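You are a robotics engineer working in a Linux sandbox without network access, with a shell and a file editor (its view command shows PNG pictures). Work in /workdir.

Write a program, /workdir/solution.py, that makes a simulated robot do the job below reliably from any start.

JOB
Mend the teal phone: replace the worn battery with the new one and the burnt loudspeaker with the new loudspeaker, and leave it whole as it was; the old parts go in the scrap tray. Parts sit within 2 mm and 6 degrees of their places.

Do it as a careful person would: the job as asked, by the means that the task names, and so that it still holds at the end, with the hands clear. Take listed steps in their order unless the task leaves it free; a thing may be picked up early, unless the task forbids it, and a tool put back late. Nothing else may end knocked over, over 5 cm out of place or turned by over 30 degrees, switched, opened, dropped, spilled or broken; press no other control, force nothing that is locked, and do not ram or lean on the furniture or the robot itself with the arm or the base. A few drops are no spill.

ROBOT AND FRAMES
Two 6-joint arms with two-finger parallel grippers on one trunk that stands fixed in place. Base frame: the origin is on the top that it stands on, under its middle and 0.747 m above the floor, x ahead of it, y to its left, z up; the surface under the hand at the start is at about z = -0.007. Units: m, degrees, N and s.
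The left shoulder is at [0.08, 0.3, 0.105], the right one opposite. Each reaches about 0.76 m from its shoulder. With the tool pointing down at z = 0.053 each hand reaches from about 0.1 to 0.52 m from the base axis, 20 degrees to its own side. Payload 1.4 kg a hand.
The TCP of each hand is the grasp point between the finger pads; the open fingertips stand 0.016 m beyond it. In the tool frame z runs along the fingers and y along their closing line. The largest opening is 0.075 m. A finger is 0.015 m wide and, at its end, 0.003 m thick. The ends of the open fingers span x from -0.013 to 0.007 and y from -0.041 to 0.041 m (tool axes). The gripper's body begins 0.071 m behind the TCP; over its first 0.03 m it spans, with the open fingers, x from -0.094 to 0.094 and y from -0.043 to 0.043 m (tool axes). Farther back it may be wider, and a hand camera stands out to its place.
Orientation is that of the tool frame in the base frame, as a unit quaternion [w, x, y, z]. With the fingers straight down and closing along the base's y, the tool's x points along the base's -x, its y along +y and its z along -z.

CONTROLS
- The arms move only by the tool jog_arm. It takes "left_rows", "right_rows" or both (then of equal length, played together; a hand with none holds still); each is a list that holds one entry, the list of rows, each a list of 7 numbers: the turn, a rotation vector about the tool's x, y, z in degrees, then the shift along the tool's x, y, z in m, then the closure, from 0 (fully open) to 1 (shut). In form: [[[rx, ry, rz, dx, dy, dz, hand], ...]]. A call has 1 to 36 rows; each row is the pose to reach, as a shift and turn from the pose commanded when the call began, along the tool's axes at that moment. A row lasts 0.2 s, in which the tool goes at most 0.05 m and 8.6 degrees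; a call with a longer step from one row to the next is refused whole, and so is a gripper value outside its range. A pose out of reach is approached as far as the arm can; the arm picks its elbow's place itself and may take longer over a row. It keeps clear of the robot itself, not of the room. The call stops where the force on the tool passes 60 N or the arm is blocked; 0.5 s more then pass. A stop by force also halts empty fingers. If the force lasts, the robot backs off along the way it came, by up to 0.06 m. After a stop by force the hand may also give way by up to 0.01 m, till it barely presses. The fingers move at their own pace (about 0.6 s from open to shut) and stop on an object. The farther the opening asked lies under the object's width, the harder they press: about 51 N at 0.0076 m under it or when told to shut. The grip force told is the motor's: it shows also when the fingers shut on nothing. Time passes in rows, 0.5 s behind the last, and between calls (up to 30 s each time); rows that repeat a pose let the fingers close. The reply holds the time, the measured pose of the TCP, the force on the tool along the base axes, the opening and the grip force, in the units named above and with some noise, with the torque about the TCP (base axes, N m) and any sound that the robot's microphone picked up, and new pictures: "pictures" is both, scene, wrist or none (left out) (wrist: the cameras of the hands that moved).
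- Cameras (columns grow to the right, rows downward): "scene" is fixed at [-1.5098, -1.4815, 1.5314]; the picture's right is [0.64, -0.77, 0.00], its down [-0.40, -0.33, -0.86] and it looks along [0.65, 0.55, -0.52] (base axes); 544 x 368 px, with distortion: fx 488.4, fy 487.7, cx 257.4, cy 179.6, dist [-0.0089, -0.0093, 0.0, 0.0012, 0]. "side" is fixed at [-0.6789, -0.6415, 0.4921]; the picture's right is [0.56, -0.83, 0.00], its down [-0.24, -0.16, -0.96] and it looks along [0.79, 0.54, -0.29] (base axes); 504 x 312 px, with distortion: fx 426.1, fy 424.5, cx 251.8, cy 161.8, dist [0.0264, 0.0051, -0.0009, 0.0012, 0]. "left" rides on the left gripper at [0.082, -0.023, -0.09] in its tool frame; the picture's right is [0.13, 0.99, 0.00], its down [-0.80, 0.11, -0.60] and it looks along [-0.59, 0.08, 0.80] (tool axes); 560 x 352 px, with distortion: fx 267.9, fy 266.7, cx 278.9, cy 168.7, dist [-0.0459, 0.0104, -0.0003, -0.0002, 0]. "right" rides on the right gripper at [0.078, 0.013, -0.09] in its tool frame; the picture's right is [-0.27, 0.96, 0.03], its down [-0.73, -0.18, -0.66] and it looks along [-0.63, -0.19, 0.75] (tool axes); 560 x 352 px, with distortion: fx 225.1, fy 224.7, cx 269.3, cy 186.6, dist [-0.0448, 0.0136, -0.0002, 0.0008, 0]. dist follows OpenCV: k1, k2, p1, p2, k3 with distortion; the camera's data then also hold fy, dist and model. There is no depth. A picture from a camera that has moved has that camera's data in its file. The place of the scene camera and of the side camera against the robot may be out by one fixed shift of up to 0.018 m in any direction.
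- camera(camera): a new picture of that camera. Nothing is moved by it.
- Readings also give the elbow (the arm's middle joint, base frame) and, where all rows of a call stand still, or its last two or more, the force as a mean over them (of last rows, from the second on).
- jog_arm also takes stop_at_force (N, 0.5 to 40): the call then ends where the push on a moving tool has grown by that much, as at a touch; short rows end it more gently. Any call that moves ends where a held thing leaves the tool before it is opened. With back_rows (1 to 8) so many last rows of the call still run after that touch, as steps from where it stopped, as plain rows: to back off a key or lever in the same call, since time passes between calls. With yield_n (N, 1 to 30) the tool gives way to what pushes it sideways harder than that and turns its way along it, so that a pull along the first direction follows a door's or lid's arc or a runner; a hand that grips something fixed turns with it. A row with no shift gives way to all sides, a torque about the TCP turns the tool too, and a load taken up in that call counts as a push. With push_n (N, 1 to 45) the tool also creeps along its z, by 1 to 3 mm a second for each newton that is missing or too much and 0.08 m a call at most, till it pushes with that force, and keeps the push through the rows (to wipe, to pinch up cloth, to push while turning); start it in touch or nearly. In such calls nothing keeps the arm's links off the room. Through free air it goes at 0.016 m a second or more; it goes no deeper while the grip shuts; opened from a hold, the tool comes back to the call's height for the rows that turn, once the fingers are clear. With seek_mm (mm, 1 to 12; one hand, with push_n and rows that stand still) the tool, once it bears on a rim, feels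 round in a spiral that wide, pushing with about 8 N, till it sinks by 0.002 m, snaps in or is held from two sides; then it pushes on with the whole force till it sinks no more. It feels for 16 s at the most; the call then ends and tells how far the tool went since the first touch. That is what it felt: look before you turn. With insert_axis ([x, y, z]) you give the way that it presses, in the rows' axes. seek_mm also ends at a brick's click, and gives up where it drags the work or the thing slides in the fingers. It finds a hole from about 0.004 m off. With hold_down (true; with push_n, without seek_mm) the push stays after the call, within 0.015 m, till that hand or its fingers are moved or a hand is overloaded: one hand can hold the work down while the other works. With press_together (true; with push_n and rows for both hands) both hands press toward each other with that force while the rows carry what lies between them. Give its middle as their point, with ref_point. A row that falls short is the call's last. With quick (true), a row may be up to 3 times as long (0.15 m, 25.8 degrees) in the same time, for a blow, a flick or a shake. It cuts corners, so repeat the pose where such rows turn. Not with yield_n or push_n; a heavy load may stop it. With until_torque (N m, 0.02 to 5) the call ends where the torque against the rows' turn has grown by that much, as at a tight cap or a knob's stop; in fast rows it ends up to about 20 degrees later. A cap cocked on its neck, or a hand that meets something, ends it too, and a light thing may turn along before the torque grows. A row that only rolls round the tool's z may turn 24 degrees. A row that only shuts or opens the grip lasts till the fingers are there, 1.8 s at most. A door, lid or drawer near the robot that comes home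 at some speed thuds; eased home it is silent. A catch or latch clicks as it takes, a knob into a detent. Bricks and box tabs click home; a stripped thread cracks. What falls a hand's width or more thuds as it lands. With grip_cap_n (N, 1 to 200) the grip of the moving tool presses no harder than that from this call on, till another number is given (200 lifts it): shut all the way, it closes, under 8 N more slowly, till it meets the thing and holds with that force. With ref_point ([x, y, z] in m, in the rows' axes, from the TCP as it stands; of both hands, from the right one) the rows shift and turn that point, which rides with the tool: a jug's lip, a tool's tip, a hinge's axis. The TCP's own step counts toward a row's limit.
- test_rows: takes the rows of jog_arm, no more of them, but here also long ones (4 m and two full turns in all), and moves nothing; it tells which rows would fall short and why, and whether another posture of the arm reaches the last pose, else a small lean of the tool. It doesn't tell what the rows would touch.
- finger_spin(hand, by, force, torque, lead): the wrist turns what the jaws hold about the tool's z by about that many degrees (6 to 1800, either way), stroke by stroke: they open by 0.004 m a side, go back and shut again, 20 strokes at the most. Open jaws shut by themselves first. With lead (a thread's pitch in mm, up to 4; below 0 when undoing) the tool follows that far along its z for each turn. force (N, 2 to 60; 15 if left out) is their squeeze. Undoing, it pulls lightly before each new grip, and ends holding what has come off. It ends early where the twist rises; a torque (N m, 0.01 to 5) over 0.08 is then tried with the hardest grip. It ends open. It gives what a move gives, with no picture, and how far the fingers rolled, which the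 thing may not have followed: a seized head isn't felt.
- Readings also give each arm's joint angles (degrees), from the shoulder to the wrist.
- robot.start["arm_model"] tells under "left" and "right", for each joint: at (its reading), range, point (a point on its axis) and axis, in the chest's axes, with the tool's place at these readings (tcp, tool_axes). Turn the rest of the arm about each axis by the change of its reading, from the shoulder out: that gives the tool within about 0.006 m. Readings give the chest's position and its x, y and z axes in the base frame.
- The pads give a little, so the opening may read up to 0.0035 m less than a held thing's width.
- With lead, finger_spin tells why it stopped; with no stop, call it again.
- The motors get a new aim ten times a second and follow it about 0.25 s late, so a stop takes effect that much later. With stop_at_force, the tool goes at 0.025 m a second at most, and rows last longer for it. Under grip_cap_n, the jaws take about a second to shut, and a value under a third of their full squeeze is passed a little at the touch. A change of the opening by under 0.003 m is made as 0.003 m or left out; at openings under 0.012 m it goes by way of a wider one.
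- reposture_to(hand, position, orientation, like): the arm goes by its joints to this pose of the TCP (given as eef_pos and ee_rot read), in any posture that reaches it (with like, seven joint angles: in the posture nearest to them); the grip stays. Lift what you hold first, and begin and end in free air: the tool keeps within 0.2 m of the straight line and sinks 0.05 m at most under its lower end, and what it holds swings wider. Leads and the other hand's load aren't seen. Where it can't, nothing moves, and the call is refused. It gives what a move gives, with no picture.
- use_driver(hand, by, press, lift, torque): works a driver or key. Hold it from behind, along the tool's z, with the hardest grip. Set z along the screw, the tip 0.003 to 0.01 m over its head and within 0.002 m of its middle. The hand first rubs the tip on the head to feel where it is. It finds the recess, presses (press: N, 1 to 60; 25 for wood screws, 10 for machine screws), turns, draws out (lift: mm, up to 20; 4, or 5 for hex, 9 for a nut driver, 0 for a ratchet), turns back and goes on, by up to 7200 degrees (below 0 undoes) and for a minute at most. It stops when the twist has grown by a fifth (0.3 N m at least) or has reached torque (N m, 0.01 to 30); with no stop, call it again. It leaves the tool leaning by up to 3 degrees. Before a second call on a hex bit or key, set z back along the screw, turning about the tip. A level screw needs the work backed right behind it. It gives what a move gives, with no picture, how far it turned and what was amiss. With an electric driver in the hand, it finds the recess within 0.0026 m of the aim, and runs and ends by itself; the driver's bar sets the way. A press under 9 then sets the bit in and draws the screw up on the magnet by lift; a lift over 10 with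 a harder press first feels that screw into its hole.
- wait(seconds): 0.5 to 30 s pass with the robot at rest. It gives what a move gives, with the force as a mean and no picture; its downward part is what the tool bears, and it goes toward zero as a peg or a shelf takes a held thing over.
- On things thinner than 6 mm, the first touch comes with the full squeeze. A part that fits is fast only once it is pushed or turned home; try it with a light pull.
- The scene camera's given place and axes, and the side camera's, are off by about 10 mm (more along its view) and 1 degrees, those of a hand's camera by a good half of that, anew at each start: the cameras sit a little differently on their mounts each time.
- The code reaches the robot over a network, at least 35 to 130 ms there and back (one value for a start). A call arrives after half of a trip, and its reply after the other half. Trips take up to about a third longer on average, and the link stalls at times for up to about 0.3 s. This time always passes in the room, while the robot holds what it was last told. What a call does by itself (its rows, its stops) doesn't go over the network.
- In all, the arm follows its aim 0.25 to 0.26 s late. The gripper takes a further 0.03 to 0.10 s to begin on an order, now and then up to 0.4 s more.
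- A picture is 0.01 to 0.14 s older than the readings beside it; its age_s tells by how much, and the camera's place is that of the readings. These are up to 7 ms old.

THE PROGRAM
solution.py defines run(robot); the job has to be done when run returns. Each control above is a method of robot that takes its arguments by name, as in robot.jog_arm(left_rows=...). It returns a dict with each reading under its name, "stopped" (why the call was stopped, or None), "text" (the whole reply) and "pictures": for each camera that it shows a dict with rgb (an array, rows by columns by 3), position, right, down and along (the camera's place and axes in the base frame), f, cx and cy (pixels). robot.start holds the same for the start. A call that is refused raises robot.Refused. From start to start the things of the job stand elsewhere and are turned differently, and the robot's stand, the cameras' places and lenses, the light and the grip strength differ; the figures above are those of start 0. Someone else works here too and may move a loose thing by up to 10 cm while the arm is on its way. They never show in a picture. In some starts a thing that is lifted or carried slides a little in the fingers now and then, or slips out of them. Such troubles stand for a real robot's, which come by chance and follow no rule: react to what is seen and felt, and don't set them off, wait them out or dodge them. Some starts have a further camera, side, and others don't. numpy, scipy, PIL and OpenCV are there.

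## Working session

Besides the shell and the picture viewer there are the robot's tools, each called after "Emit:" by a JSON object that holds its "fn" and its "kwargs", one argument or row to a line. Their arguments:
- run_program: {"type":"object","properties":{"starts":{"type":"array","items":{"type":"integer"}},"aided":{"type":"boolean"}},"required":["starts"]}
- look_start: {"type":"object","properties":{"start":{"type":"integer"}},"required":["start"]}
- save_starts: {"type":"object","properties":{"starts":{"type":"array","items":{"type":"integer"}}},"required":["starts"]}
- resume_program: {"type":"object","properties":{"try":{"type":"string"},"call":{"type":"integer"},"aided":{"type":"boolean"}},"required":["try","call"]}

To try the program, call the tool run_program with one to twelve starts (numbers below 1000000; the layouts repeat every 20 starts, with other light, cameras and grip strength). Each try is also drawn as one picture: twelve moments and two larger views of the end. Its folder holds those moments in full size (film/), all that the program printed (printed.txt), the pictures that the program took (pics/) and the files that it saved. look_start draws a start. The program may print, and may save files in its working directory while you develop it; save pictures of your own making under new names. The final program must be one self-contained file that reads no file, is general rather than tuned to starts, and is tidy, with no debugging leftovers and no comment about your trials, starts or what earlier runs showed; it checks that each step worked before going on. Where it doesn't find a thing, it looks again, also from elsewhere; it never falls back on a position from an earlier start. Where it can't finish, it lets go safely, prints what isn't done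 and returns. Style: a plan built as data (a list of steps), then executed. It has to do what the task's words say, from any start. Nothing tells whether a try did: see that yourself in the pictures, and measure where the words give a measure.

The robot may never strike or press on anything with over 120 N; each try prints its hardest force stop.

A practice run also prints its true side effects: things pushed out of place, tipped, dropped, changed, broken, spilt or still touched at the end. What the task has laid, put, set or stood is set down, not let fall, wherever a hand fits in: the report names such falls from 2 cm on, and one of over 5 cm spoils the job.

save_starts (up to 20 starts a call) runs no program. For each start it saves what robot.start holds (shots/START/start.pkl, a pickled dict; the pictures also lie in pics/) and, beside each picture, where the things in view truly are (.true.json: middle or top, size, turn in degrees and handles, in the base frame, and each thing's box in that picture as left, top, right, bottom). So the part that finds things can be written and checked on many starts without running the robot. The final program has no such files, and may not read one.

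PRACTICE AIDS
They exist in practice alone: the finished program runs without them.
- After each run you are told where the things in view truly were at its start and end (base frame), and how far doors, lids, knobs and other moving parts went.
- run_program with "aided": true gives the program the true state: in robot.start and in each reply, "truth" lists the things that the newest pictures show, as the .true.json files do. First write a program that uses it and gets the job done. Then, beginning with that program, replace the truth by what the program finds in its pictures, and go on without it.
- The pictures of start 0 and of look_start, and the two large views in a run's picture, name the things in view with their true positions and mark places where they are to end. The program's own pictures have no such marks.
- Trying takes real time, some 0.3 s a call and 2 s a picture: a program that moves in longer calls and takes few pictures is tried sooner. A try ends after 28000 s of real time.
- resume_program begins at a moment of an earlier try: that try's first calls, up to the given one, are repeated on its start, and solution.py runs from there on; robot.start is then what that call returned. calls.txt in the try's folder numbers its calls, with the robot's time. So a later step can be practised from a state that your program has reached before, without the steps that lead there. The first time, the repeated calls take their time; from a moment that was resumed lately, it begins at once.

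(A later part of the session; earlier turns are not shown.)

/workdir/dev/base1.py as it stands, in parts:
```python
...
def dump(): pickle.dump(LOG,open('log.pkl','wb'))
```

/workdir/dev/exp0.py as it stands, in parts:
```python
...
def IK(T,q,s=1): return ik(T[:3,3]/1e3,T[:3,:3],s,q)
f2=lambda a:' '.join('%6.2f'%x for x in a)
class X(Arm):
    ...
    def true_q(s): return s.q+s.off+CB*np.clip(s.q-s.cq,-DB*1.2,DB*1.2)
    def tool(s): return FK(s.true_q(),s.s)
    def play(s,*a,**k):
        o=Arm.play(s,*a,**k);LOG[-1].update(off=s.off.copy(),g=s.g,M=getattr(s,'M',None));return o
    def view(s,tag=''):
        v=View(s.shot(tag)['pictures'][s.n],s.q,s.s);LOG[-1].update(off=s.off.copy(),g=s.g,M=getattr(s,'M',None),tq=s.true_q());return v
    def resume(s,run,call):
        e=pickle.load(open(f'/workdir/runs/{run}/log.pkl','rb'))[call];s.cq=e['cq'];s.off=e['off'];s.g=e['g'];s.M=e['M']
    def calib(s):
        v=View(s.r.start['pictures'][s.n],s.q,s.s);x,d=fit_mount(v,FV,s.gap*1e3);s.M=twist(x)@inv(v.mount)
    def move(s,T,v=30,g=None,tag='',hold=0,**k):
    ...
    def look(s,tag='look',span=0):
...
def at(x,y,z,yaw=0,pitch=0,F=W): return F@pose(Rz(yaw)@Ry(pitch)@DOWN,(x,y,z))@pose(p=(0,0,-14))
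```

```bash
cd /workdir && ls && ls dev runs && cat solution.py && cat dev/base1.py
```

```text
dev
lay.py
pics
runs
shots
solution.py
start0
dev:
__pycache__
base0.py
base1.py
e1.py
e2.py
exp0.py
fingfit.py
kin_fit.py
mont.py
ph0.py
ph1.py
show.py
show2.py
tips.py
vis0.py
zoom.py

runs:
002_start1
003_start0
005_start0
007_start0
008_start0
009_start0
import sys;sys.path.insert(0,'/workdir/dev')
from exp0 import *
def run(robot):
  try:
    L=X(robot,'left');L.calib()
    L.move(at(-10,0,60));L.look(span=15)
    L.move(at(-10,0,25),10);L.look()
    q0=L.q.copy()
    AM=np.array([1.2,3,-3,3,2,2])
    st=np.array([0.05,0.08,-0.08,0.1,0.1,0.1])
    for a in(0.6,1.0,1.4):
        c=q0.copy()
        for sg,n in((1,10),(-1,14)):
            for i in range(n):
                c=c+sg*st*(4 if i==0 else 1)
                L.play([c+AM*a*k for k in(1,-1,1,-1,1,-1,.7,-.4,0)],tag=f'a{a}',quick=True);L.look()
  finally: dump()
import numpy as np, pickle, os
from scipy.spatial.transform import Rotation as Rot
np.set_printoptions(suppress=True,linewidth=200)
def quat(q): return Rot.from_quat([q[1],q[2],q[3],q[0]]).as_matrix()
DOWN=np.diag([-1.,1,-1])
def Rz(d):
    c,s=np.cos(np.radians(d)),np.sin(np.radians(d));return np.array([[c,-s,0],[s,c,0],[0,0,1]])
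def Ry(d):
    c,s=np.cos(np.radians(d)),np.sin(np.radians(d));return np.array([[c,0,s],[0,1,0],[-s,0,c]])
def Rx(d):
    c,s=np.cos(np.radians(d)),np.sin(np.radians(d));return np.array([[1,0,0],[0,c,-s],[0,s,c]])
def rv(R): return Rot.from_matrix(R).as_rotvec(degrees=True)
def fk(q,s,jac=False):
    A=[];O=[]
    p=np.array([0.06,0.3*s,0.105]);A.append([0,0,-s]);O.append(p)
    R=Rz(-s*q[0]);p=p+R@[0.02,0,0];A.append(R[:,1]);O.append(p)
    R=R@Ry(q[1]);p=p+R@[0,0,0.264];A.append(R[:,1]);O.append(p)
    R=R@Ry(q[2]);p=p+R@[-0.06,0,0.245];A.append(R[:,1]);O.append(p)
    R=R@Ry(q[3]);p=p+R@[0,0,0.0736];A.append(-s*R[:,0]);O.append(p)
    R=R@Rx(-s*(q[4]-90));A.append(-s*R[:,2]);O.append(p)
    R=R@Rz(-s*q[5]);p=p+R@[0.044,0,0.1667]
    if not jac: return p,R
    A=np.array(A,float);O=np.array(O)
    return p,R,np.vstack([np.radians(np.cross(A,p-O).T),A.T]),O[2]
def ik(p,R,s,q):
    q=np.array(q,float)
    for i in range(30):
        p2,R2,J,_=fk(q,s,True);e=np.r_[p-p2,rv(R@R2.T)]
        d=np.linalg.solve(J,e);q+=d*min(1,15/(abs(d).max()+1e-9))
        if abs(d).max()<1e-5:break
    return q
def readq(o,n):
    s=1 if n=='left' else -1
    q=np.delete(o[n+'_joint angles'],2).astype(float)
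    p,R,J,el=fk(q,s,True)
    A=np.vstack([np.eye(6)/0.03,J[:3]/1e-4,J[3:]/0.04]);b=np.r_[np.zeros(6),(o[n+'_eef_pos']-p)/1e-4,rv(quat(o[n+'_ee_rot'])@R.T)/0.04]
    return q+np.linalg.lstsq(A,b,rcond=None)[0]
LOG=[]
class Arm:
    def __init__(s,robot,name):
        s.r=robot;s.n=name;s.s=1 if name=='left' else -1;s.read(robot.start);s.cq=s.q.copy();s.g=0
    def read(s,o):
        s.o=o;s.q=readq(o,s.n);s.p,s.R=fk(s.q,s.s);s.f=np.array(o[s.n+'_wrist_force']);s.gap=o[s.n+'_finger_gap']
    def play(s,qs,g=None,tag='',**k):
        cp,cR=fk(s.cq,s.s)
        if g is not None:s.g=g
        rows=[]
        for q in qs:
            p,R=fk(q,s.s);rows.append([*map(float,rv(cR.T@R)),*map(float,cR.T@(p-cp)),float(s.g)])
        o=s.r.jog_arm(**{s.n+'_rows':[rows]},**k);s.cq=np.array(qs[-1]);s.read(o)
        extra={k:v for k,v in o.items() if not k.startswith(('left_','right_','chest','time','text','truth','pict')) and 'allow' not in k and v is not None}
        print(tag,s.n,'t',o['time_s'],'p',np.round(s.p*1e3,1),'dq',np.round(s.q-s.cq,2),'F',s.f,'gap',s.gap,o[s.n+'_gripper_force'],extra or '')
        LOG.append(dict(tag=tag,o=o,n=s.n,cq=s.cq.copy(),q=s.q.copy(),gap=s.gap))
        return o
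    def go(s,p=None,R=None,g=None,v=0.035,w=7,hold=0,tag='',**k):
        cp,cR=fk(s.cq,s.s)
        p=cp if p is None else np.array(p,float);R=cR if R is None else R
        r=rv(R@cR.T);n=max(1,int(np.ceil(max(np.linalg.norm(p-cp)/v,np.linalg.norm(r)/w))))
        qs=[];q=s.cq
        for i in range(n):
            t=(i+1)/n;q=ik(cp+(p-cp)*t,Rot.from_rotvec(r*t,degrees=True).as_matrix()@cR,s.s,q);qs.append(q)
            assert q[3]<88,q
        return s.play(qs+[q]*hold,g,tag,**k)
    def shot(s,tag=''):
        o=s.r.camera(camera=s.n);LOG.append(dict(tag=tag,o=o,n=s.n,cq=s.cq.copy(),q=s.q.copy(),gap=s.gap));return o
def dump(): pickle.dump(LOG,open('log.pkl','wb'))
```

```bash
cd /workdir && cat dev/vis0.py && cat dev/exp0.py
```

```text
import cv2,numpy as np
from base1 import *
def pose(R=np.eye(3),p=(0,0,0)):
    T=np.eye(4);T[:3,:3]=R;T[:3,3]=p;return T
def twist(x): return pose(cv2.Rodrigues(np.radians(np.asarray(x[3:6],float)))[0],x[:3])
def tf(T,P): return P@T[:3,:3].T+T[:3,3]
inv=np.linalg.inv
class View:
    def __init__(s,pic,q=None,side=1):
        s.rgb=pic['rgb'];s.f=np.array([pic['f'],pic.get('fy',pic['f'])]);s.c=np.array([pic['cx'],pic['cy']]);s.dist=np.array(pic['dist'],float)
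        U,_,V=np.linalg.svd(np.array([pic['right'],pic['down'],pic['along']]).T)
        s.T=pose(U@V,np.array(pic['position'])*1e3)
        s.img=cv2.GaussianBlur(s.rgb.astype(np.float32),(0,0),0.7)
        if q is not None:
            p,R=fk(q,side);s.tool=pose(R,p*1e3);s.mount=inv(s.tool)@s.T;s.q=q
    def project(s,P):
        x=P[...,0]/P[...,2];y=P[...,1]/P[...,2];r=x*x+y*y;k1,k2,p1,p2,k3=s.dist
        d=1+r*(k1+r*(k2+r*k3))
        return np.stack([x*d+2*p1*x*y+p2*(r+2*x*x),y*d+p1*(r+2*y*y)+2*p2*x*y],-1)*s.f+s.c
    def sample(s,uv):
        sh=uv.shape[:-1];m=uv.reshape(sh[0],-1,2).astype(np.float32)
        return cv2.remap(s.img,m,None,cv2.INTER_LINEAR,borderMode=cv2.BORDER_REPLICATE).reshape(*sh,3)
    def inside(s,uv,m=3):
        h,w=s.rgb.shape[:2];return (uv[...,0]>m)&(uv[...,0]<w-1-m)&(uv[...,1]>m)&(uv[...,1]<h-1-m)
    def normals(s,P,T):
        uv=s.project(P);t=s.project(P+T*0.1)-uv;t/=np.linalg.norm(t,axis=-1,keepdims=True)+1e-12
        return uv,np.stack([t[...,1],-t[...,0]],-1)
    def search(s,uv,n,r):
        o=np.arange(-r-1,r+1.01,0.5);t=np.stack([-n[:,1],n[:,0]],-1)
        pr=s.sample(uv[:,None,None]+o[None,:,None,None]*n[:,None,None]+np.array([-1,0,1.])[None,None,:,None]*t[:,None,None]).mean(2)
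        g=np.linalg.norm(pr[:,2:]-pr[:,:-2],axis=-1);o=o[1:-1]
        a,b,c=g[:,:-2],g[:,1:-1],g[:,2:];pk=(b>=a)&(b>c)
        off=o[1:-1]+0.25*(a-c)/np.minimum(a-2*b+c,-1e-6)
        sc=np.where(pk,b/(b+8)*np.exp(-0.5*(o[1:-1]/r)**2),0);i=sc.argmax(1);k=np.arange(len(uv))
        ok=(sc[k,i]>0)&s.inside(uv)
        return np.where(ok,off[k,i],0),np.where(ok,b[k,i],0)
def fit(view,model,x,sig,radii,x0=None):
    x=np.array(x,float);x0=x.copy() if x0 is None else x0;sig=np.array(sig,float)
    for r in radii:
        uv,n=view.normals(*model(x));off,g=view.search(uv,n,r);w0=(g/(g+6))**2
        J=np.stack([((view.project(model(x+d*1e-3)[0])-uv)*n).sum(1)/1e-3 for d in np.eye(len(x))],1)
        dx=np.zeros(len(x))
        for sc in(r,r/2,r/4,max(.3,r/6),max(.3,r/6)):
            e=off-J@dx;w=w0/(1+(e/sc)**2)**2/0.4**2
            H=J.T@(J*w[:,None])+np.diag(sig**-2.);dx=np.linalg.solve(H,J.T@(w*off)+(x0-x)/sig**2)
        x=x+dx
    e=off-J@dx
    return x,dict(uv=uv+n*off[:,None],n=n,e=e,g=g,good=(abs(e)<0.7)&(g>3),cov=inv(H),ins=view.inside(uv))
def polyline(V,counts):
    P=[];T=[]
    for a,b,k in zip(V[:-1],V[1:],counts):
        if k==0: continue
        t=(np.arange(k)+1)/(k+1);P.append(a+t[:,None]*(b-a));T.append(np.tile((b-a)/np.linalg.norm(b-a),(k,1)))
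    return np.vstack(P),np.vstack(T)
def draw(view,sets,sc=3,box=None,gam=0.7):
    im=(255*(view.rgb[...,::-1]/255.)**gam).astype(np.uint8);im=cv2.resize(im,None,fx=sc,fy=sc,interpolation=cv2.INTER_CUBIC)
    for uv,col in sets:
        for p in uv:
            if abs(p).max()<5000: cv2.circle(im,tuple(np.round(((p+.5)*sc-.5)*16).astype(int)),12,col,-1,cv2.LINE_AA,4)
    if box: im=im[int(box[1]*sc):int(box[3]*sc),int(box[0]*sc):int(box[2]*sc)]
    return im[::-1,::-1]
def fingers(V,gap):
    P,T=polyline(V,[24,9,1,3,26]);P=P+[0,gap/2,0];m=np.array([1,-1,1])
    return np.vstack([P,P*m]),np.vstack([T,-T*m])
def fit_mount(v,V,gap):
    P,T=fingers(V,gap);M=inv(v.mount)
    gx=cv2.Sobel(cv2.GaussianBlur(v.img,(0,0),1.5),-1,1,0)/8;gy=cv2.Sobel(cv2.GaussianBlur(v.img,(0,0),1.5),-1,0,1)/8
    G=np.stack(np.meshgrid(np.arange(-14,14.1,1),np.arange(-14,14.1,1),np.arange(-15,15.1,2.5)),-1).reshape(-1,3)
    Pc=tf(M,P);_,n=v.normals(Pc,T@M[:3,:3].T);uv=v.project(Pc[None]+G[:,None]);ins=v.inside(uv)
    i=np.clip(np.round(uv[...,1]).astype(int),0,351);j=np.clip(np.round(uv[...,0]).astype(int),0,559)
    g=np.linalg.norm(gx[i,j]*n[:,0,None]+gy[i,j]*n[:,1,None],axis=-1);s=(g/(g+5)*ins).sum(1)
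    def model(x):
        A=twist(x)@M;return tf(A,P),T@A[:3,:3].T
    return fit(v,model,np.r_[G[s.argmax()],0,0,0],[5,5,5,.6,.6,.6],[6,4,3,2,1.5],np.zeros(6))
FV=np.array([[6.01, 22.84, -49.0], [6.17, 7.34, -12.28], [5.94, 2.71, 14.8], [6.13, 0.0, 14.8], [-6.25, -0.72, 13.23], [-57.84, 2.87, -42.2]])
def finger_mask(v,M,gap,grow=3):
    m=np.zeros(v.rgb.shape[:2],np.uint8)
    V=np.vstack([[6,26,-64],FV,[-80,4,-66]])+[0,gap/2,0]
    for sg in(1,-1):
        uv=v.project(tf(M,V*[1,sg,1]));uv=np.vstack([uv,[uv[-1,0],600],[uv[0,0],600]])
        cv2.fillPoly(m,[np.round(uv).astype(np.int32)],1)
    return cv2.dilate(m,np.ones((2*grow+1,2*grow+1),np.uint8))>0
def rrect(cx,cy,lx,ly,r,z,n):
    nx,ny,nc=n;P=[];T=[]
    for k in range(4):
        a=k*np.pi/2;o=np.array([np.cos(a),np.sin(a)]);t=np.array([-o[1],o[0]]);d,h,m=(lx/2,ly/2-r,ny) if k%2==0 else (ly/2,lx/2-r,nx)
        s=((np.arange(m)+.5)/m*2-1)*h;P.append(o*d+s[:,None]*t);T.append(np.tile(t,(m,1)))
        b=a+(np.arange(nc)+.5)/max(nc,1)*np.pi/2;P.append(o*(d-r)+t*h+r*np.c_[np.cos(b),np.sin(b)]);T.append(np.c_[-np.sin(b),np.cos(b)])
    P=np.vstack(P)+[cx,cy];T=np.vstack(T)
    return np.c_[P,np.full(len(P),z)],np.c_[T,np.zeros(len(P))]
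def hidden(P,eye,box,margin=1):
    cx,cy,lx,ly,r,z1,z0=box;h=np.zeros(len(P),bool)
    for z in(z1,(z0+z1)/2,z0):
        t=(z-P[:,2])/(eye[2]-P[:,2]);X=P+(eye-P)*t[:,None]
        d=np.maximum(abs(X[:,:2]-[cx,cy])-[lx/2-r,ly/2-r],0);h|=(np.hypot(*d.T)<r+margin)&(t>1e-4)
    return h
def masked(v,m,uv):
    return m[np.clip(np.round(uv[:,1]).astype(int),0,m.shape[0]-1),np.clip(np.round(uv[:,0]).astype(int),0,m.shape[1]-1)]|~v.inside(uv)
def ortho(v,A,xr,yr,z,sc):
    X,Y=np.meshgrid(np.arange(xr[1],xr[0],-1/sc),np.arange(yr[1],yr[0],-1/sc),indexing='ij')
    uv=v.project(tf(A,np.stack([X,Y,X*0+z],-1))).astype(np.float32)
    return cv2.remap(v.rgb,uv,None,cv2.INTER_CUBIC)
def vec(T): return np.r_[T[:3,3],rv(T[:3,:3])]
def coarse(v,A,P,T,span,step,dz,m=None):
    b=cv2.GaussianBlur(v.img,(0,0),1.2);gx=cv2.Sobel(b,-1,1,0)/8;gy=cv2.Sobel(b,-1,0,1)/8
    if m is not None: gx[m]=0;gy[m]=0
    Pc=tf(A,P);c=Pc.mean(0)
    G=np.stack(np.meshgrid(np.arange(-span,span+.1,step),np.arange(-span,span+.1,step),dz),-1).reshape(-1,3);G[:,:2]+=G[:,2:]*c[:2]/c[2]
    _,n=v.normals(Pc,T@A[:3,:3].T);uv=v.project(Pc[None]+G[:,None]);ins=v.inside(uv)
    i=np.clip(np.round(uv[...,1]).astype(int),0,351);j=np.clip(np.round(uv[...,0]).astype(int),0,559)
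    g=np.linalg.norm(gx[i,j]*n[:,0,None]+gy[i,j]*n[:,1,None],axis=-1);s=(g/(g+5)*ins).sum(1)
    return pose(p=G[s.argmax()])@A
def bundle(views,As,geo,g,track,iters,radii,gsig,verbose=True):
    g=np.array(g,float);g0=g.copy();n=len(g)
    for it in range(iters):
        H=np.diag(np.ones(n)/gsig**2);b=(g0-g)/gsig**2;st=[]
        for i,v in enumerate(views):
            As[i],d=track(v,As[i],g,radii)
            rr=lambda g,x:((v.project(tf(As[i]@twist(x),geo(g)[0][d['ok']]))-d['uv'])*d['n']).sum(1)
            z=np.zeros(6);e=rr(g,z);w=d['g']/(d['g']+6)/(1+(e/max(.4,radii[-1]/3))**2)/0.4
            A=np.stack([(rr(g+k*1e-3,z)-e)*1e3*w for k in np.eye(n)],1);B=np.stack([(rr(g,k*1e-3)-e)*1e3*w for k in np.eye(6)],1)
            Pj=A-B@np.linalg.lstsq(B,A,rcond=None)[0];H+=Pj.T@Pj;b-=Pj.T@(e*w);st.append(d['good'].mean())
        g=g+np.linalg.solve(H,b)
        if verbose: print(np.round(np.mean(st),2),g.round(2).tolist())
    return g
import sys;sys.path.insert(0,'/workdir/dev')
from vis0 import *
DB=np.array([0.45,1.4,1.0,1.3,0.9,0.95]);CB=np.array([0.45,0,0,0.2,0.15,0.12])
W=pose(Rz(-10),(350,38,33.5))
def FK(q,s=1):
    p,R=fk(q,s);return pose(R,p*1e3)
def IK(T,q,s=1): return ik(T[:3,3]/1e3,T[:3,:3],s,q)
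f2=lambda a:' '.join('%6.2f'%x for x in a)
class X(Arm):
    off=np.array([-0.37,1.77,-2.0,2.7,1.75,0]);shell=True
    def true_q(s): return s.q+s.off+CB*np.clip(s.q-s.cq,-DB*1.2,DB*1.2)
    def tool(s): return FK(s.true_q(),s.s)
    def play(s,*a,**k):
        o=Arm.play(s,*a,**k);LOG[-1].update(off=s.off.copy(),g=s.g,M=getattr(s,'M',None));return o
    def view(s,tag=''):
        v=View(s.shot(tag)['pictures'][s.n],s.q,s.s);LOG[-1].update(off=s.off.copy(),g=s.g,M=getattr(s,'M',None),tq=s.true_q());return v
    def resume(s,run,call):
        e=pickle.load(open(f'/workdir/runs/{run}/log.pkl','rb'))[call];s.cq=e['cq'];s.off=e['off'];s.g=e['g'];s.M=e['M']
    def calib(s):
        v=View(s.r.start['pictures'][s.n],s.q,s.s);x,d=fit_mount(v,FV,s.gap*1e3);s.M=twist(x)@inv(v.mount)
    def move(s,T,v=30,g=None,tag='',hold=0,**k):
        T0=s.tool();r=rv(T[:3,:3]@T0[:3,:3].T);d=T[:3,3]-T0[:3,3];n=max(1,int(np.ceil(max(np.linalg.norm(d)/v,np.linalg.norm(r)/5))))
        q=s.true_q();lead=s.cq-(q-s.off);qs=[]
        for i in range(n):
            t=(i+1)/n;q2=IK(pose(Rot.from_rotvec(r*t,degrees=True).as_matrix()@T0[:3,:3],T0[:3,3]+d*t),q,s.s)
            lead=DB*(1+CB)*np.clip((q2-q)*n/0.12,-1,1)
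            if i==0: qs.append(q-s.off+lead*0.7)
            q=q2;qs.append(q-s.off+lead);assert qs[-1][3]<88
        o=s.play(qs+[qs[-1]]*hold,g,tag,**k);print('    err',f2(s.tool()[:3,3]-T[:3,3]),'|',f2(s.true_q()-q));return o
    def look(s,tag='look',span=0):
        v=s.view(tag);A=s.M@inv(s.tool())@W;m=finger_mask(v,s.M,s.gap*1e3);eye=inv(A)[:3,3]
        P,T=rrect(0.2,0,163.3,96,7.8,-34.4,(30,16,3));ok=~hidden(P,eye,(0,0,131,62,8,0,-10),2);S=[(P[ok],T[ok])]
        if s.shell: S+=[rrect(0,0,131,61.3,9,0,(30,14,4)),rrect(54,16.35,15.4,15.2,5,0,(3,3,1))]
        P=np.vstack([a for a,b in S]);T=np.vstack([b for a,b in S])
        A=coarse(v,A,P,T,span or 4,1 if span else .5,[-2,0,2],m);ok=~masked(v,m,v.project(tf(A,P)))
        def model(x):
            B=A@twist(x);return tf(B,P[ok]),T[ok]@B[:3,:3].T
        x,d=fit(v,model,np.zeros(6),[3,3,3,.5,.5,.5],[4,3,2,1.5]);A=A@twist(x);Tt=W@inv(A)@s.M
        print('  look',f2(vec(inv(A)@s.M@pose(DOWN))),'| jump',f2(Tt[:3,3]-s.tool()[:3,3]),d['good'].mean().round(2))
        s.off=s.off+IK(Tt,s.q,s.s)-s.true_q();LOG[-1].update(off=s.off.copy(),A=A);return v
def at(x,y,z,yaw=0,pitch=0,F=W): return F@pose(Rz(yaw)@Ry(pitch)@DOWN,(x,y,z))@pose(p=(0,0,-14))
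```

View /workdir/start0/pics/000_side.png

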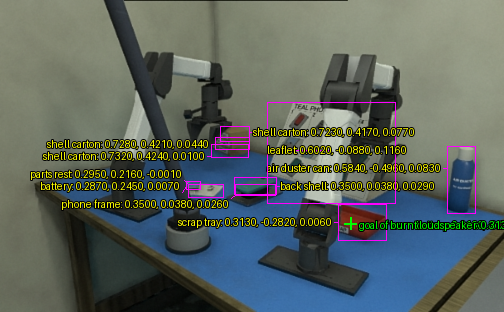

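```bash
cd /workdir && cat runs/007_start0/printed.txt | cut -c1-220 | tail -60; cat dev/mont.py dev/zoom.py; cat shots/0/*side*.true.json | head -80; ls shots/0 shots/0/pics
```

```text
 left t 2.8 p [333.8  30.4 109.2] dq [-0.06 -1.97  2.14 -2.11 -1.01 -1.26] F [-4.   1.7 -1. ] gap 0.0752 0.0 
    err  -3.26  -2.31  -1.19 |   0.56  -0.57   1.14  -0.87  -0.12  -0.33
  look -13.13  -2.95  73.98   0.14   0.09  -0.59 | jump  -0.33  -0.05   1.18 0.96
 left t 4.8 p [336.9  32.7  60.8] dq [ 0.61 -1.11 -0.63  1.41  0.59  1.02] F [ 0.5 -0.1  1.3] gap 0.0752 0.0 
    err  -2.83   0.19  -3.13 |   0.20   0.29   0.37   0.14   0.05   0.68
  look -11.13   0.01  25.54   0.20   0.25   0.25 | jump   1.71   0.02  -0.33 0.96
 left t 6.5 p [344.9  29.7  54.9] dq [ 0.46 -1.41  0.62  1.12  0.45  1.23] F [-1.2  1.2  0.7] gap 0.0752 0.0 
    err   2.13  -1.78   1.31 |   0.02  -0.01  -0.38  -0.21   0.09   0.30
  look  -1.66  -1.36  19.13  -0.19   0.13   0.35 | jump   0.93  -0.14  -0.18 0.93
 left t 8.6 p [339.9  31.9  39.9] dq [-0.57  1.87 -0.73  1.17 -0.77  0.94] F [ 3.2 -2.3  0.3] gap 0.0752 0.0 
    err   0.05   1.88  -4.17 |  -0.16   0.47   0.27  -0.15   0.15  -0.01
  look  -7.66   1.49   3.13   0.52  -0.02   0.05 | jump  -2.41   0.04  -1.20 0.93
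grip left t 10.3 p [340.3  30.2  39.7] dq [-0.52  1.84 -0.66  0.77 -1.02  0.93] F [ 4.6 -1.8  0.1] gap 0.0608 51.3 
  look  -7.35  -0.09   2.88   0.10  -0.13  -0.02 | jump  -0.45   0.40   0.03 0.93
pull left t 11.2 p [340.1  30.1  39.9] dq [-0.49  2.   -0.01 -0.   -1.03  0.93] F [ 2.  -0.3  0.3] gap 0.0608 51.4 
pull left t 11.9 p [340.   30.5  40.1] dq [-0.53  2.1   0.7  -0.77 -1.05  0.86] F [ 1.4  0.1 -0.7] gap 0.0608 50.9 
pull left t 12.8 p [339.5  30.8  40.3] dq [-0.5   2.21  1.42 -1.44 -1.02  0.97] F [ 0.6  1.2 -2.2] gap 0.0608 51.3 
pull left t 13.6 p [339.4  31.1  40.5] dq [-0.54  2.29  2.17 -2.21 -1.05  0.89] F [-0.1  1.1 -3.6] gap 0.0608 51.1 
pull left t 14.3 p [339.2  31.4  40.7] dq [-0.54  2.36  2.93 -2.99 -1.01  0.89] F [-2.6  1.3 -8.2] gap 0.0608 51.4 
pull left t 15.1 p [339.2  31.4  40.8] dq [-0.54  2.43  3.73 -3.86 -1.01  0.89] F [ -2.8   1.9 -11.7] gap 0.0608 50.8 
pull left t 15.9 p [339.3  31.4  41. ] dq [-0.54  2.46  4.53 -4.71 -1.01  0.89] F [ -2.7   1.8 -16.2] gap 0.0608 50.8 
pull left t 16.7 p [339.2  31.5  41.1] dq [-0.56  2.59  5.24 -5.42 -1.03  0.88] F [ -5.3   6.5 -19.8] gap 0.0608 51.0 
pull left t 17.5 p [339.2  31.5  41.3] dq [-0.56  2.71  5.9  -6.1  -1.02  0.89] F [ -5.8   5.3 -23.1] gap 0.0608 51.1 {'heard': 'pop'}
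pull left t 18.3 p [345.5  26.6  73.2] dq [-0.49  1.34  1.43 -2.65 -0.8   0.76] F [-0.2  0.3 -2.2] gap 0.0608 51.3 {'heard': 'pop'}
pull left t 19.1 p [342.4  29.6  76.1] dq [-0.49  1.37  1.71 -1.88 -0.69  0.76] F [-0.5  0.6 -1.9] gap 0.0608 50.9 
pull left t 19.9 p [342.5  29.5  80.6] dq [-0.48  1.33  1.66 -1.82 -0.71  0.71] F [-0.2  2.2 -3.2] gap 0.0608 50.6 
pull left t 20.7 p [342.5  29.6  85.8] dq [-0.51  1.26  1.5  -1.57 -0.71  0.76] F [-0.7  0.9 -2.3] gap 0.0608 50.6 
pull left t 21.5 p [343.7  28.8  91.8] dq [-0.54  1.2   1.11 -1.47 -0.73  0.75] F [-1.1  0.8 -2.8] gap 0.0608 51.1 
 left t 22.4 p [343.   29.4  91.9] dq [-0.53  1.22  1.08 -1.24 -0.72  0.75] F [-0.7  0.9 -2.9] gap 0.0608 50.8 
import sys,cv2,numpy as np,glob
# mont.py out cols scale rot files...
out,cols,sc,rot=sys.argv[1],int(sys.argv[2]),float(sys.argv[3]),int(sys.argv[4])
ims=[]
for f in sys.argv[5:]:
    im=cv2.imread(f)
    if rot: im=im[::-1,::-1].copy()
    im=cv2.resize(im,None,fx=sc,fy=sc,interpolation=cv2.INTER_CUBIC if sc>=1 else cv2.INTER_AREA)
    cv2.putText(im,'/'.join(f.split('/')[-3:]).replace('/pics',''),(3,14),0,0.45,(0,255,255),1)
    ims.append(im)
H=max(i.shape[0] for i in ims);W=max(i.shape[1] for i in ims)
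rows=(len(ims)+cols-1)//cols
M=np.zeros((rows*H,cols*W,3),np.uint8)
for k,i in enumerate(ims): M[k//cols*H:k//cols*H+i.shape[0],k%cols*W:k%cols*W+i.shape[1]]=i
cv2.imwrite(out,M)
import sys,cv2,numpy as np
# zoom.py out file x0 y0 x1 y1 scale gamma
def zoom(im,x0,y0,x1,y1,sc,gam=0.7,grid=20):
    c=im[y0:y1,x0:x1];c=(255*(c/255.)**gam).astype(np.uint8)
    c=cv2.resize(c,None,fx=sc,fy=sc,interpolation=cv2.INTER_CUBIC)
    for x in range((x0//grid+1)*grid,x1,grid):
        X=int((x-x0+.5)*sc);cv2.putText(c,str(x),(X-12,12),0,0.4,(0,255,255),1)
        for y in range((y0//grid+1)*grid,y1,grid): cv2.circle(c,(X,int((y-y0+.5)*sc)),1,(0,255,255),-1)
    for y in range((y0//grid+1)*grid,y1,grid): cv2.putText(c,str(y),(0,int((y-y0+.5)*sc)+4),0,0.4,(0,255,255),1)
    return c
if __name__=='__main__':
    a=sys.argv;cv2.imwrite(a[1],zoom(cv2.imread(a[2]),*map(int,a[3:7]),float(a[7]),float(a[8]) if len(a)>8 else 0.7))
shots/0:
pics
start.pkl

shots/0/pics:
000_left.json
000_left.png
000_left.true.json
000_right.json
000_right.png
000_right.true.json
000_scene.json
000_scene.png
000_scene.true.json
000_side.json
000_side.png
000_side.true.jsoncat: 'shots/0/*side*.true.json': No such file or directory
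```

```bash
cd /workdir && cat > solution.py <<'EOF'
import sys;sys.path.insert(0,'/workdir/dev')
from exp0 import *
AM=np.array([0.72,1.8,-1.25,1.8,1.2,1.2]);RD=np.array([0.18,0.55,0.3,0.3,0.35,0.45]);C0=np.array([0,0.4,0.1,0,0,0])
def fine(L,T,n=4,tol=0.4,look=True):
    c=None
    for i in range(n):
        e=IK(T,L.q,L.s)-L.true_q();ep=T[:3,3]-L.tool()[:3,3];print('   fine err',f2(ep),'|',f2(e))
        if abs(ep).max()<tol and i>0: break
        if c is None: c=L.q+e-C0+RD*np.clip(e/0.1,-1,1)
        else:
            c=np.where(e*last>0,c+e,L.q+e-C0+RD*np.clip(e/0.1,-1,1)*0.8)
        last=e
        L.play([c+AM*k for k in(1,-1,1,-1,1,-1,.7,-.4,0)],tag='fine',quick=True)
        if look:L.look()
def run(robot):
  try:
    L=X(robot,'left');L.calib()
    L.move(at(-10,0,60));L.look(span=15)
    L.move(at(-10,0,20),10);L.look()
    fine(L,at(-10,0,10),5)
    fine(L,at(-10,0,2),3)
    fine(L,at(-10,0,-4.5),4)
    L.play([L.cq]*3,1,'grip');L.look()
    p,R=fk(L.cq,1)
    for i in range(16):
        o=L.go(p+[0,0,0.003*(i+1)],tag='pull')
        if L.p[2]>p[2]+0.02:break
    L.view('up')
    for c in('side','scene'):robot.camera(camera=c)
  finally: dump()
EOF
```

```text
(no output)
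```

Emit:
{"fn": "run_program", "kwargs": {
  "starts": [0],
  "aided": true
}}

```text
start 0: the program ran to its end; ended at 44 s after 43 calls; force stops 0; side effects: ph shell is still touched; picture: runs/010_start0/film.png
truly, at the start (base frame, m): phone frame middle [0.35, 0.038, 0.026], turned -100.0 degrees; battery middle [0.287, 0.245, 0.007], turned 127.0 degrees; back shell middle [0.35, 0.038, 0.029], turned -100.0 degrees; scrap top [0.313, -0.282, -0.003], turned -97.0 degrees; scrap tray middle [0.313, -0.282, 0.006], turned -97.0 degrees; parts rest middle [0.295, 0.216, -0.001], turned -71.0 degrees; air duster can middle [0.584, -0.496, 0.083], turned -68.0 degrees; leaflet middle [0.602, -0.088, 0.116], turned -100.0 degrees; shell carton middle [0.723, 0.417, 0.077], turned -111.0 degrees; shell carton middle [0.728, 0.421, 0.044], turned -106.0 degrees; shell carton middle [0.732, 0.424, 0.01], turned -113.0 degrees
truly, at the end (base frame, m): phone frame middle [0.35, 0.038, 0.026], turned -100.0 degrees; battery middle [0.287, 0.245, 0.007], turned 127.0 degrees; loudspeaker middle [0.309, 0.18, 0.007], turned 87.0 degrees; large board cover middle [0.392, 0.031, 0.029], turned -100.0 degrees; narrow bottom cover middle [0.299, 0.048, 0.029], turned -100.0 degrees; back shell middle [0.351, 0.038, 0.049], turned -100.0 degrees; worn battery middle [0.343, 0.04, 0.029], turned -100.0 degrees; scrap top [0.313, -0.282, -0.003], turned -97.0 degrees; scrap tray middle [0.313, -0.282, 0.006], turned -97.0 degrees; parts rest middle [0.295, 0.216, -0.001], turned -71.0 degrees; air duster can middle [0.584, -0.496, 0.083], turned -68.0 degrees; leaflet middle [0.602, -0.088, 0.116], turned -100.0 degrees
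| jump   0.16   0.25  -0.00 0.96
   fine err  -0.30   0.68  -6.29 |  -0.09   0.20   1.16  -1.21  -0.09  -0.02
fine left t 27.0 p [337.9  32.   46.6] dq [ 0.22 -0.3  -0.29  0.53  0.37  0.18] F [0.  0.3 0. ] gap 0.0752 0.0 
  look -10.53   0.06  10.85   0.09  -0.06  -0.00 | jump   0.06   0.22  -0.04 0.94
   fine err   0.51  -0.16  -1.35 |  -0.07   0.18   0.04  -0.20  -0.10  -0.07
fine left t 29.5 p [338.4  32.2  45.9] dq [ 0.23 -0.53 -0.09  0.42  0.45  0.16] F [-0.9 -1.1 -0.5] gap 0.0752 0.0 
  look -10.10  -0.13  10.01   0.01  -0.20   0.03 | jump  -0.14  -0.37  -0.10 0.95
   fine err   0.12   0.11  -0.51 |  -0.06   0.20  -0.17   0.14  -0.11  -0.09
fine left t 32.0 p [338.2  32.7  45.7] dq [ 0.19 -0.67  0.51 -0.27  0.43  0.32] F [-1.9  0.9 -0.9] gap 0.0752 0.1 
  look -10.00   0.33  10.11  -0.15  -0.07   0.13 | jump  -0.16   0.23   0.43 0.94
   fine err  -0.06  -0.32  -0.61 |   0.09   0.21  -0.18   0.11   0.10  -0.04
fine left t 34.5 p [337.9  32.8  44.2] dq [-0.14 -0.57  0.58 -0.27 -0.25  0.28] F [-2.5  1.7 -0.1] gap 0.0752 0.0 
  look -10.05   0.34   8.52  -0.02   0.15   0.14 | jump  -0.24  -0.55  -0.12 0.94
grip left t 36.0 p [337.3  32.1  44.1] dq [-0.04 -0.57  0.59 -0.28 -0.34  0.27] F [-2.3  2.1 -1. ] gap 0.0608 50.9 
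  look -10.06  -0.09   8.55  -0.06   0.17   0.15 | jump   0.76   0.50   0.07 0.92
pull left t 36.9 p [336.9  32.3  44.2] dq [-0.03 -0.45  1.1  -0.79 -0.34  0.28] F [-2.4  2.4  0.2] gap 0.0608 50.7 
pull left t 37.7 p [336.9  32.3  44.4] dq [-0.03 -0.33  1.53 -1.33 -0.34  0.28] F [-4.7  1.7 -2.7] gap 0.0608 50.7 
pull left t 38.5 p [336.8  32.4  44.6] dq [-0.03 -0.12  1.88 -1.74 -0.33  0.28] F [-5.5  2.6 -3.1] gap 0.0608 50.9 
pull left t 39.3 p [336.7  32.5  44.9] dq [-0.02  0.09  2.19 -2.11 -0.32  0.28] F [-6.   3.7 -4.4] gap 0.0608 50.4 
pull left t 40.1 p [336.7  32.4  44.9] dq [-0.03  0.32  2.53 -2.54 -0.34  0.28] F [-6.3  3.6 -6.5] gap 0.0608 50.5 
pull left t 40.9 p [336.8  32.5  45.1] dq [-0.04  0.63  2.7  -2.8  -0.35  0.27] F [-4.3  5.9 -8.5] gap 0.0608 51.1 
pull left t 41.6 p [338.4  31.   54.5] dq [-0.02  0.67  1.13 -1.49 -0.34  0.28] F [-1.8  1.2 -1.5] gap 0.0608 50.9 {'heard': 'pop'}
pull left t 42.4 p [337.7  31.8  57.5] dq [-0.04  0.73  1.06 -1.16 -0.34  0.27] F [-0.6  1.1 -2.1] gap 0.0608 50.9 
pull left t 43.2 p [338.   31.3  60.7] dq [-0.03  0.81  0.92 -1.12 -0.35  0.27] F [-1.8  1.4 -1.4] gap 0.0608 51.0 
pull left t 44.0 p [338.3  31.3  64.1] dq [-0.05  0.82  0.78 -1.   -0.35  0.27] F [-1.5  0.7 -1. ] gap 0.0608 50.4
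```

```bash
cd /workdir && grep -E "fine err|look" runs/010_start0/printed.txt | cut -c1-120; tail -5 runs/010_start0/calls.txt; python3 -c "
import pickle,sys
sys.path.insert(0,'dev')
L=pickle.load(open('runs/010_start0/log.pkl','rb'));print(len(L))
for t in L[-1]['o']['truth']:print(t)
"; ls runs/010_start0/pics | tail -6
```

```text
  look -12.98  -3.42  73.55   0.28   0.23  -0.76 | jump  -1.02   0.34   1.28 0.99
  look -11.40  -0.24  29.62   0.25   0.61   0.13 | jump   2.31  -0.61  -0.56 0.91
   fine err   1.42  -0.01  -5.62 |  -0.08  -0.28   1.62  -1.99   0.09  -0.20
  look -12.64   0.76  21.77   0.34   0.75   0.06 | jump  -1.70   0.47  -0.90 0.98
   fine err   2.47  -1.20   2.23 |  -0.05  -0.25  -0.24  -0.32   0.08  -0.11
  look  -8.99   0.38  23.18  -0.20  -0.18   0.06 | jump  -0.76  -0.57  -0.14 0.94
   fine err  -1.06  -0.20   0.82 |   0.15   0.08  -0.28   0.46   0.09   0.10
  look  -8.74   0.61  23.60  -0.16  -0.18  -0.01 | jump   0.33   0.61   0.52 0.9
   fine err  -1.35  -0.38   0.40 |   0.18   0.05  -0.13   0.33   0.05   0.19
  look  -8.72   0.79  24.50   0.06  -0.26   0.10 | jump   0.95   0.24   0.06 0.87
   fine err  -1.40  -0.56  -0.50 |   0.12   0.06   0.07   0.07  -0.18   0.02
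  look -10.68   1.78  23.41   0.15   0.21   0.14 | jump  -0.27   0.79   0.30 0.89
   fine err   0.36  -1.87  -7.41 |   0.17   0.31   1.16  -1.73  -0.02   0.03
  look -10.59  -0.43  19.26   0.03  -0.15  -0.06 | jump  -0.51  -1.67  -0.01 0.96
   fine err   0.66   0.32  -3.26 |  -0.14   0.28   0.32  -0.49  -0.10  -0.07
  look -10.13  -0.28  17.31  -0.04  -0.19  -0.06 | jump   0.21   0.29   0.05 0.95
   fine err   0.18   0.26  -1.31 |  -0.07   0.22  -0.02  -0.02  -0.06  -0.01
  look  -9.58  -0.62  15.79   0.01  -0.17  -0.07 | jump   0.16   0.25  -0.00 0.96
   fine err  -0.30   0.68  -6.29 |  -0.09   0.20   1.16  -1.21  -0.09  -0.02
  look -10.53   0.06  10.85   0.09  -0.06  -0.00 | jump   0.06   0.22  -0.04 0.94
   fine err   0.51  -0.16  -1.35 |  -0.07   0.18   0.04  -0.20  -0.10  -0.07
  look -10.10  -0.13  10.01   0.01  -0.20   0.03 | jump  -0.14  -0.37  -0.10 0.95
   fine err   0.12   0.11  -0.51 |  -0.06   0.20  -0.17   0.14  -0.11  -0.09
  look -10.00   0.33  10.11  -0.15  -0.07   0.13 | jump  -0.16   0.23   0.43 0.94
   fine err  -0.06  -0.32  -0.61 |   0.09   0.21  -0.18   0.11   0.10  -0.04
  look -10.05   0.34   8.52  -0.02   0.15   0.14 | jump  -0.24  -0.55  -0.12 0.94
  look -10.06  -0.09   8.55  -0.06   0.17   0.15 | jump   0.76   0.50   0.07 0.92
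39 43.2 s jog_arm
40 44.0 s jog_arm
41 44.1 s camera
42 44.2 s camera
43 44.3 s camera
41
{'name': 'phone frame', 'centre': [0.35, 0.038, 0.026], 'size': [0.062, 0.131, 0.005], 'yaw': -100.0, 'tilt': 0, 'foot_top_z': [0.024, 0.028]}
{'name': 'battery', 'centre': [0.287, 0.245, 0.007], 'size': [0.05, 0.063, 0.004], 'yaw': 127.0, 'tilt': 0, 'foot_top_z': [0.005, 0.009]}
{'name': 'loudspeaker', 'centre': [0.309, 0.18, 0.007], 'size': [0.021, 0.013, 0.004], 'yaw': 87.0, 'tilt': 0, 'foot_top_z': [0.005, 0.009]}
{'name': 'narrow bottom cover', 'centre': [0.299, 0.048, 0.029], 'size': [0.056, 0.02, 0.005], 'yaw': -100.0, 'tilt': 0, 'foot_top_z': [0.027, 0.032]}
{'name': 'back shell', 'centre': [0.351, 0.037, 0.049], 'size': [0.062, 0.131, 0.008], 'yaw': -100.0, 'tilt': 0, 'foot_top_z': [0.044, 0.053]}
{'name': 'scrap', 'top': [0.313, -0.282, -0.003], 'size': [0.145, 0.112], 'yaw': -97.0}
{'name': 'scrap tray', 'centre': [0.313, -0.282, 0.006], 'size': [0.151, 0.118, 0.027], 'yaw': -97.0, 'tilt': 0, 'foot_top_z': [-0.007, 0.02]}
{'name': 'parts rest', 'centre': [0.295, 0.216, -0.001], 'size': [0.13, 0.1, 0.012], 'yaw': -71.0, 'tilt': 0, 'foot_top_z': [-0.007, 0.005]}
{'name': 'air duster can', 'centre': [0.584, -0.496, 0.083], 'size': [0.056, 0.056, 0.181], 'yaw': -68.0, 'tilt': 0, 'foot_top_z': [-0.007, 0.174]}
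{'name': 'leaflet', 'centre': [0.602, -0.088, 0.116], 'size': [0.388, 0.178, 0.245], 'yaw': -100.0, 'tilt': 0, 'foot_top_z': [-0.007, 0.238]}
048_left.json
048_left.png
049_side.json
049_side.png
050_scene.json
050_scene.png
```

```bash
cd /workdir && cat >> dev/exp0.py <<'EOF'
AM=np.array([0.72,1.8,-1.25,1.8,1.2,1.2]);RD=np.array([0.18,0.55,0.3,0.3,0.35,0.45]);C0=np.array([0,0.4,0.1,0,0,0])
def fine(L,T,n=4,tol=0.4,look=True):
    c=None
    for i in range(n):
        e=IK(T,L.q,L.s)-L.true_q();ep=T[:3,3]-L.tool()[:3,3];print('   fine err',f2(ep),'|',f2(e))
        if abs(ep).max()<tol and i>0: break
        if c is None: c=L.q+e-C0+RD*np.clip(e/0.1,-1,1)
        else:
            c=np.where(e*last>0,c+e,L.q+e-C0+RD*np.clip(e/0.1,-1,1)*0.8)
        last=e
        L.play([c+AM*k for k in(1,-1,1,-1,1,-1,.7,-.4,0)],tag='fine',quick=True)
        if look:L.look()
EOF
cat > solution.py <<'EOF'
import sys;sys.path.insert(0,'/workdir/dev')
from exp0 import *
def run(robot):
  try:
    L=X(robot,'left');L.resume('010_start0',-1);L.shell=False
    L.move(at(-10,0,50))
    L.move(at(45,170,40));L.view()
    L.move(at(45,170,-25))
    L.move(at(45,170,-45),v=4,stop_at_force=5)
    L.cq=L.q.copy()
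    L.play([L.cq]*3,0,'open')
    L.move(at(45,170,50));L.view()
    L.move(at(0,0,60));L.look(span=15)
    for x,y,z,yaw,pitch in[(0,0,40,0,0),(-40,0,30,0,0),(-50,0,10,0,0),(-50,-15,10,0,-20),(-10,0,10,0,-25),(40,0,10,0,-25),(40,0,15,0,0),(0,0,60,0,-30),(0,0,30,60,0),(40,0,12,80,0),(-50,0,12,80,0),(-50,0,20,0,0),(-50,0,12,-60,0),(0,0,12,-60,0),(40,0,12,-60,0),(0,0,40,0,0)]:
        try:
          L.move(at(x,y,z,yaw,pitch),hold=1);L.look(span=8)
        except AssertionError: print('skip',x,y,z,yaw,pitch)
  finally: dump()
EOF
```

```text
(no output)
```

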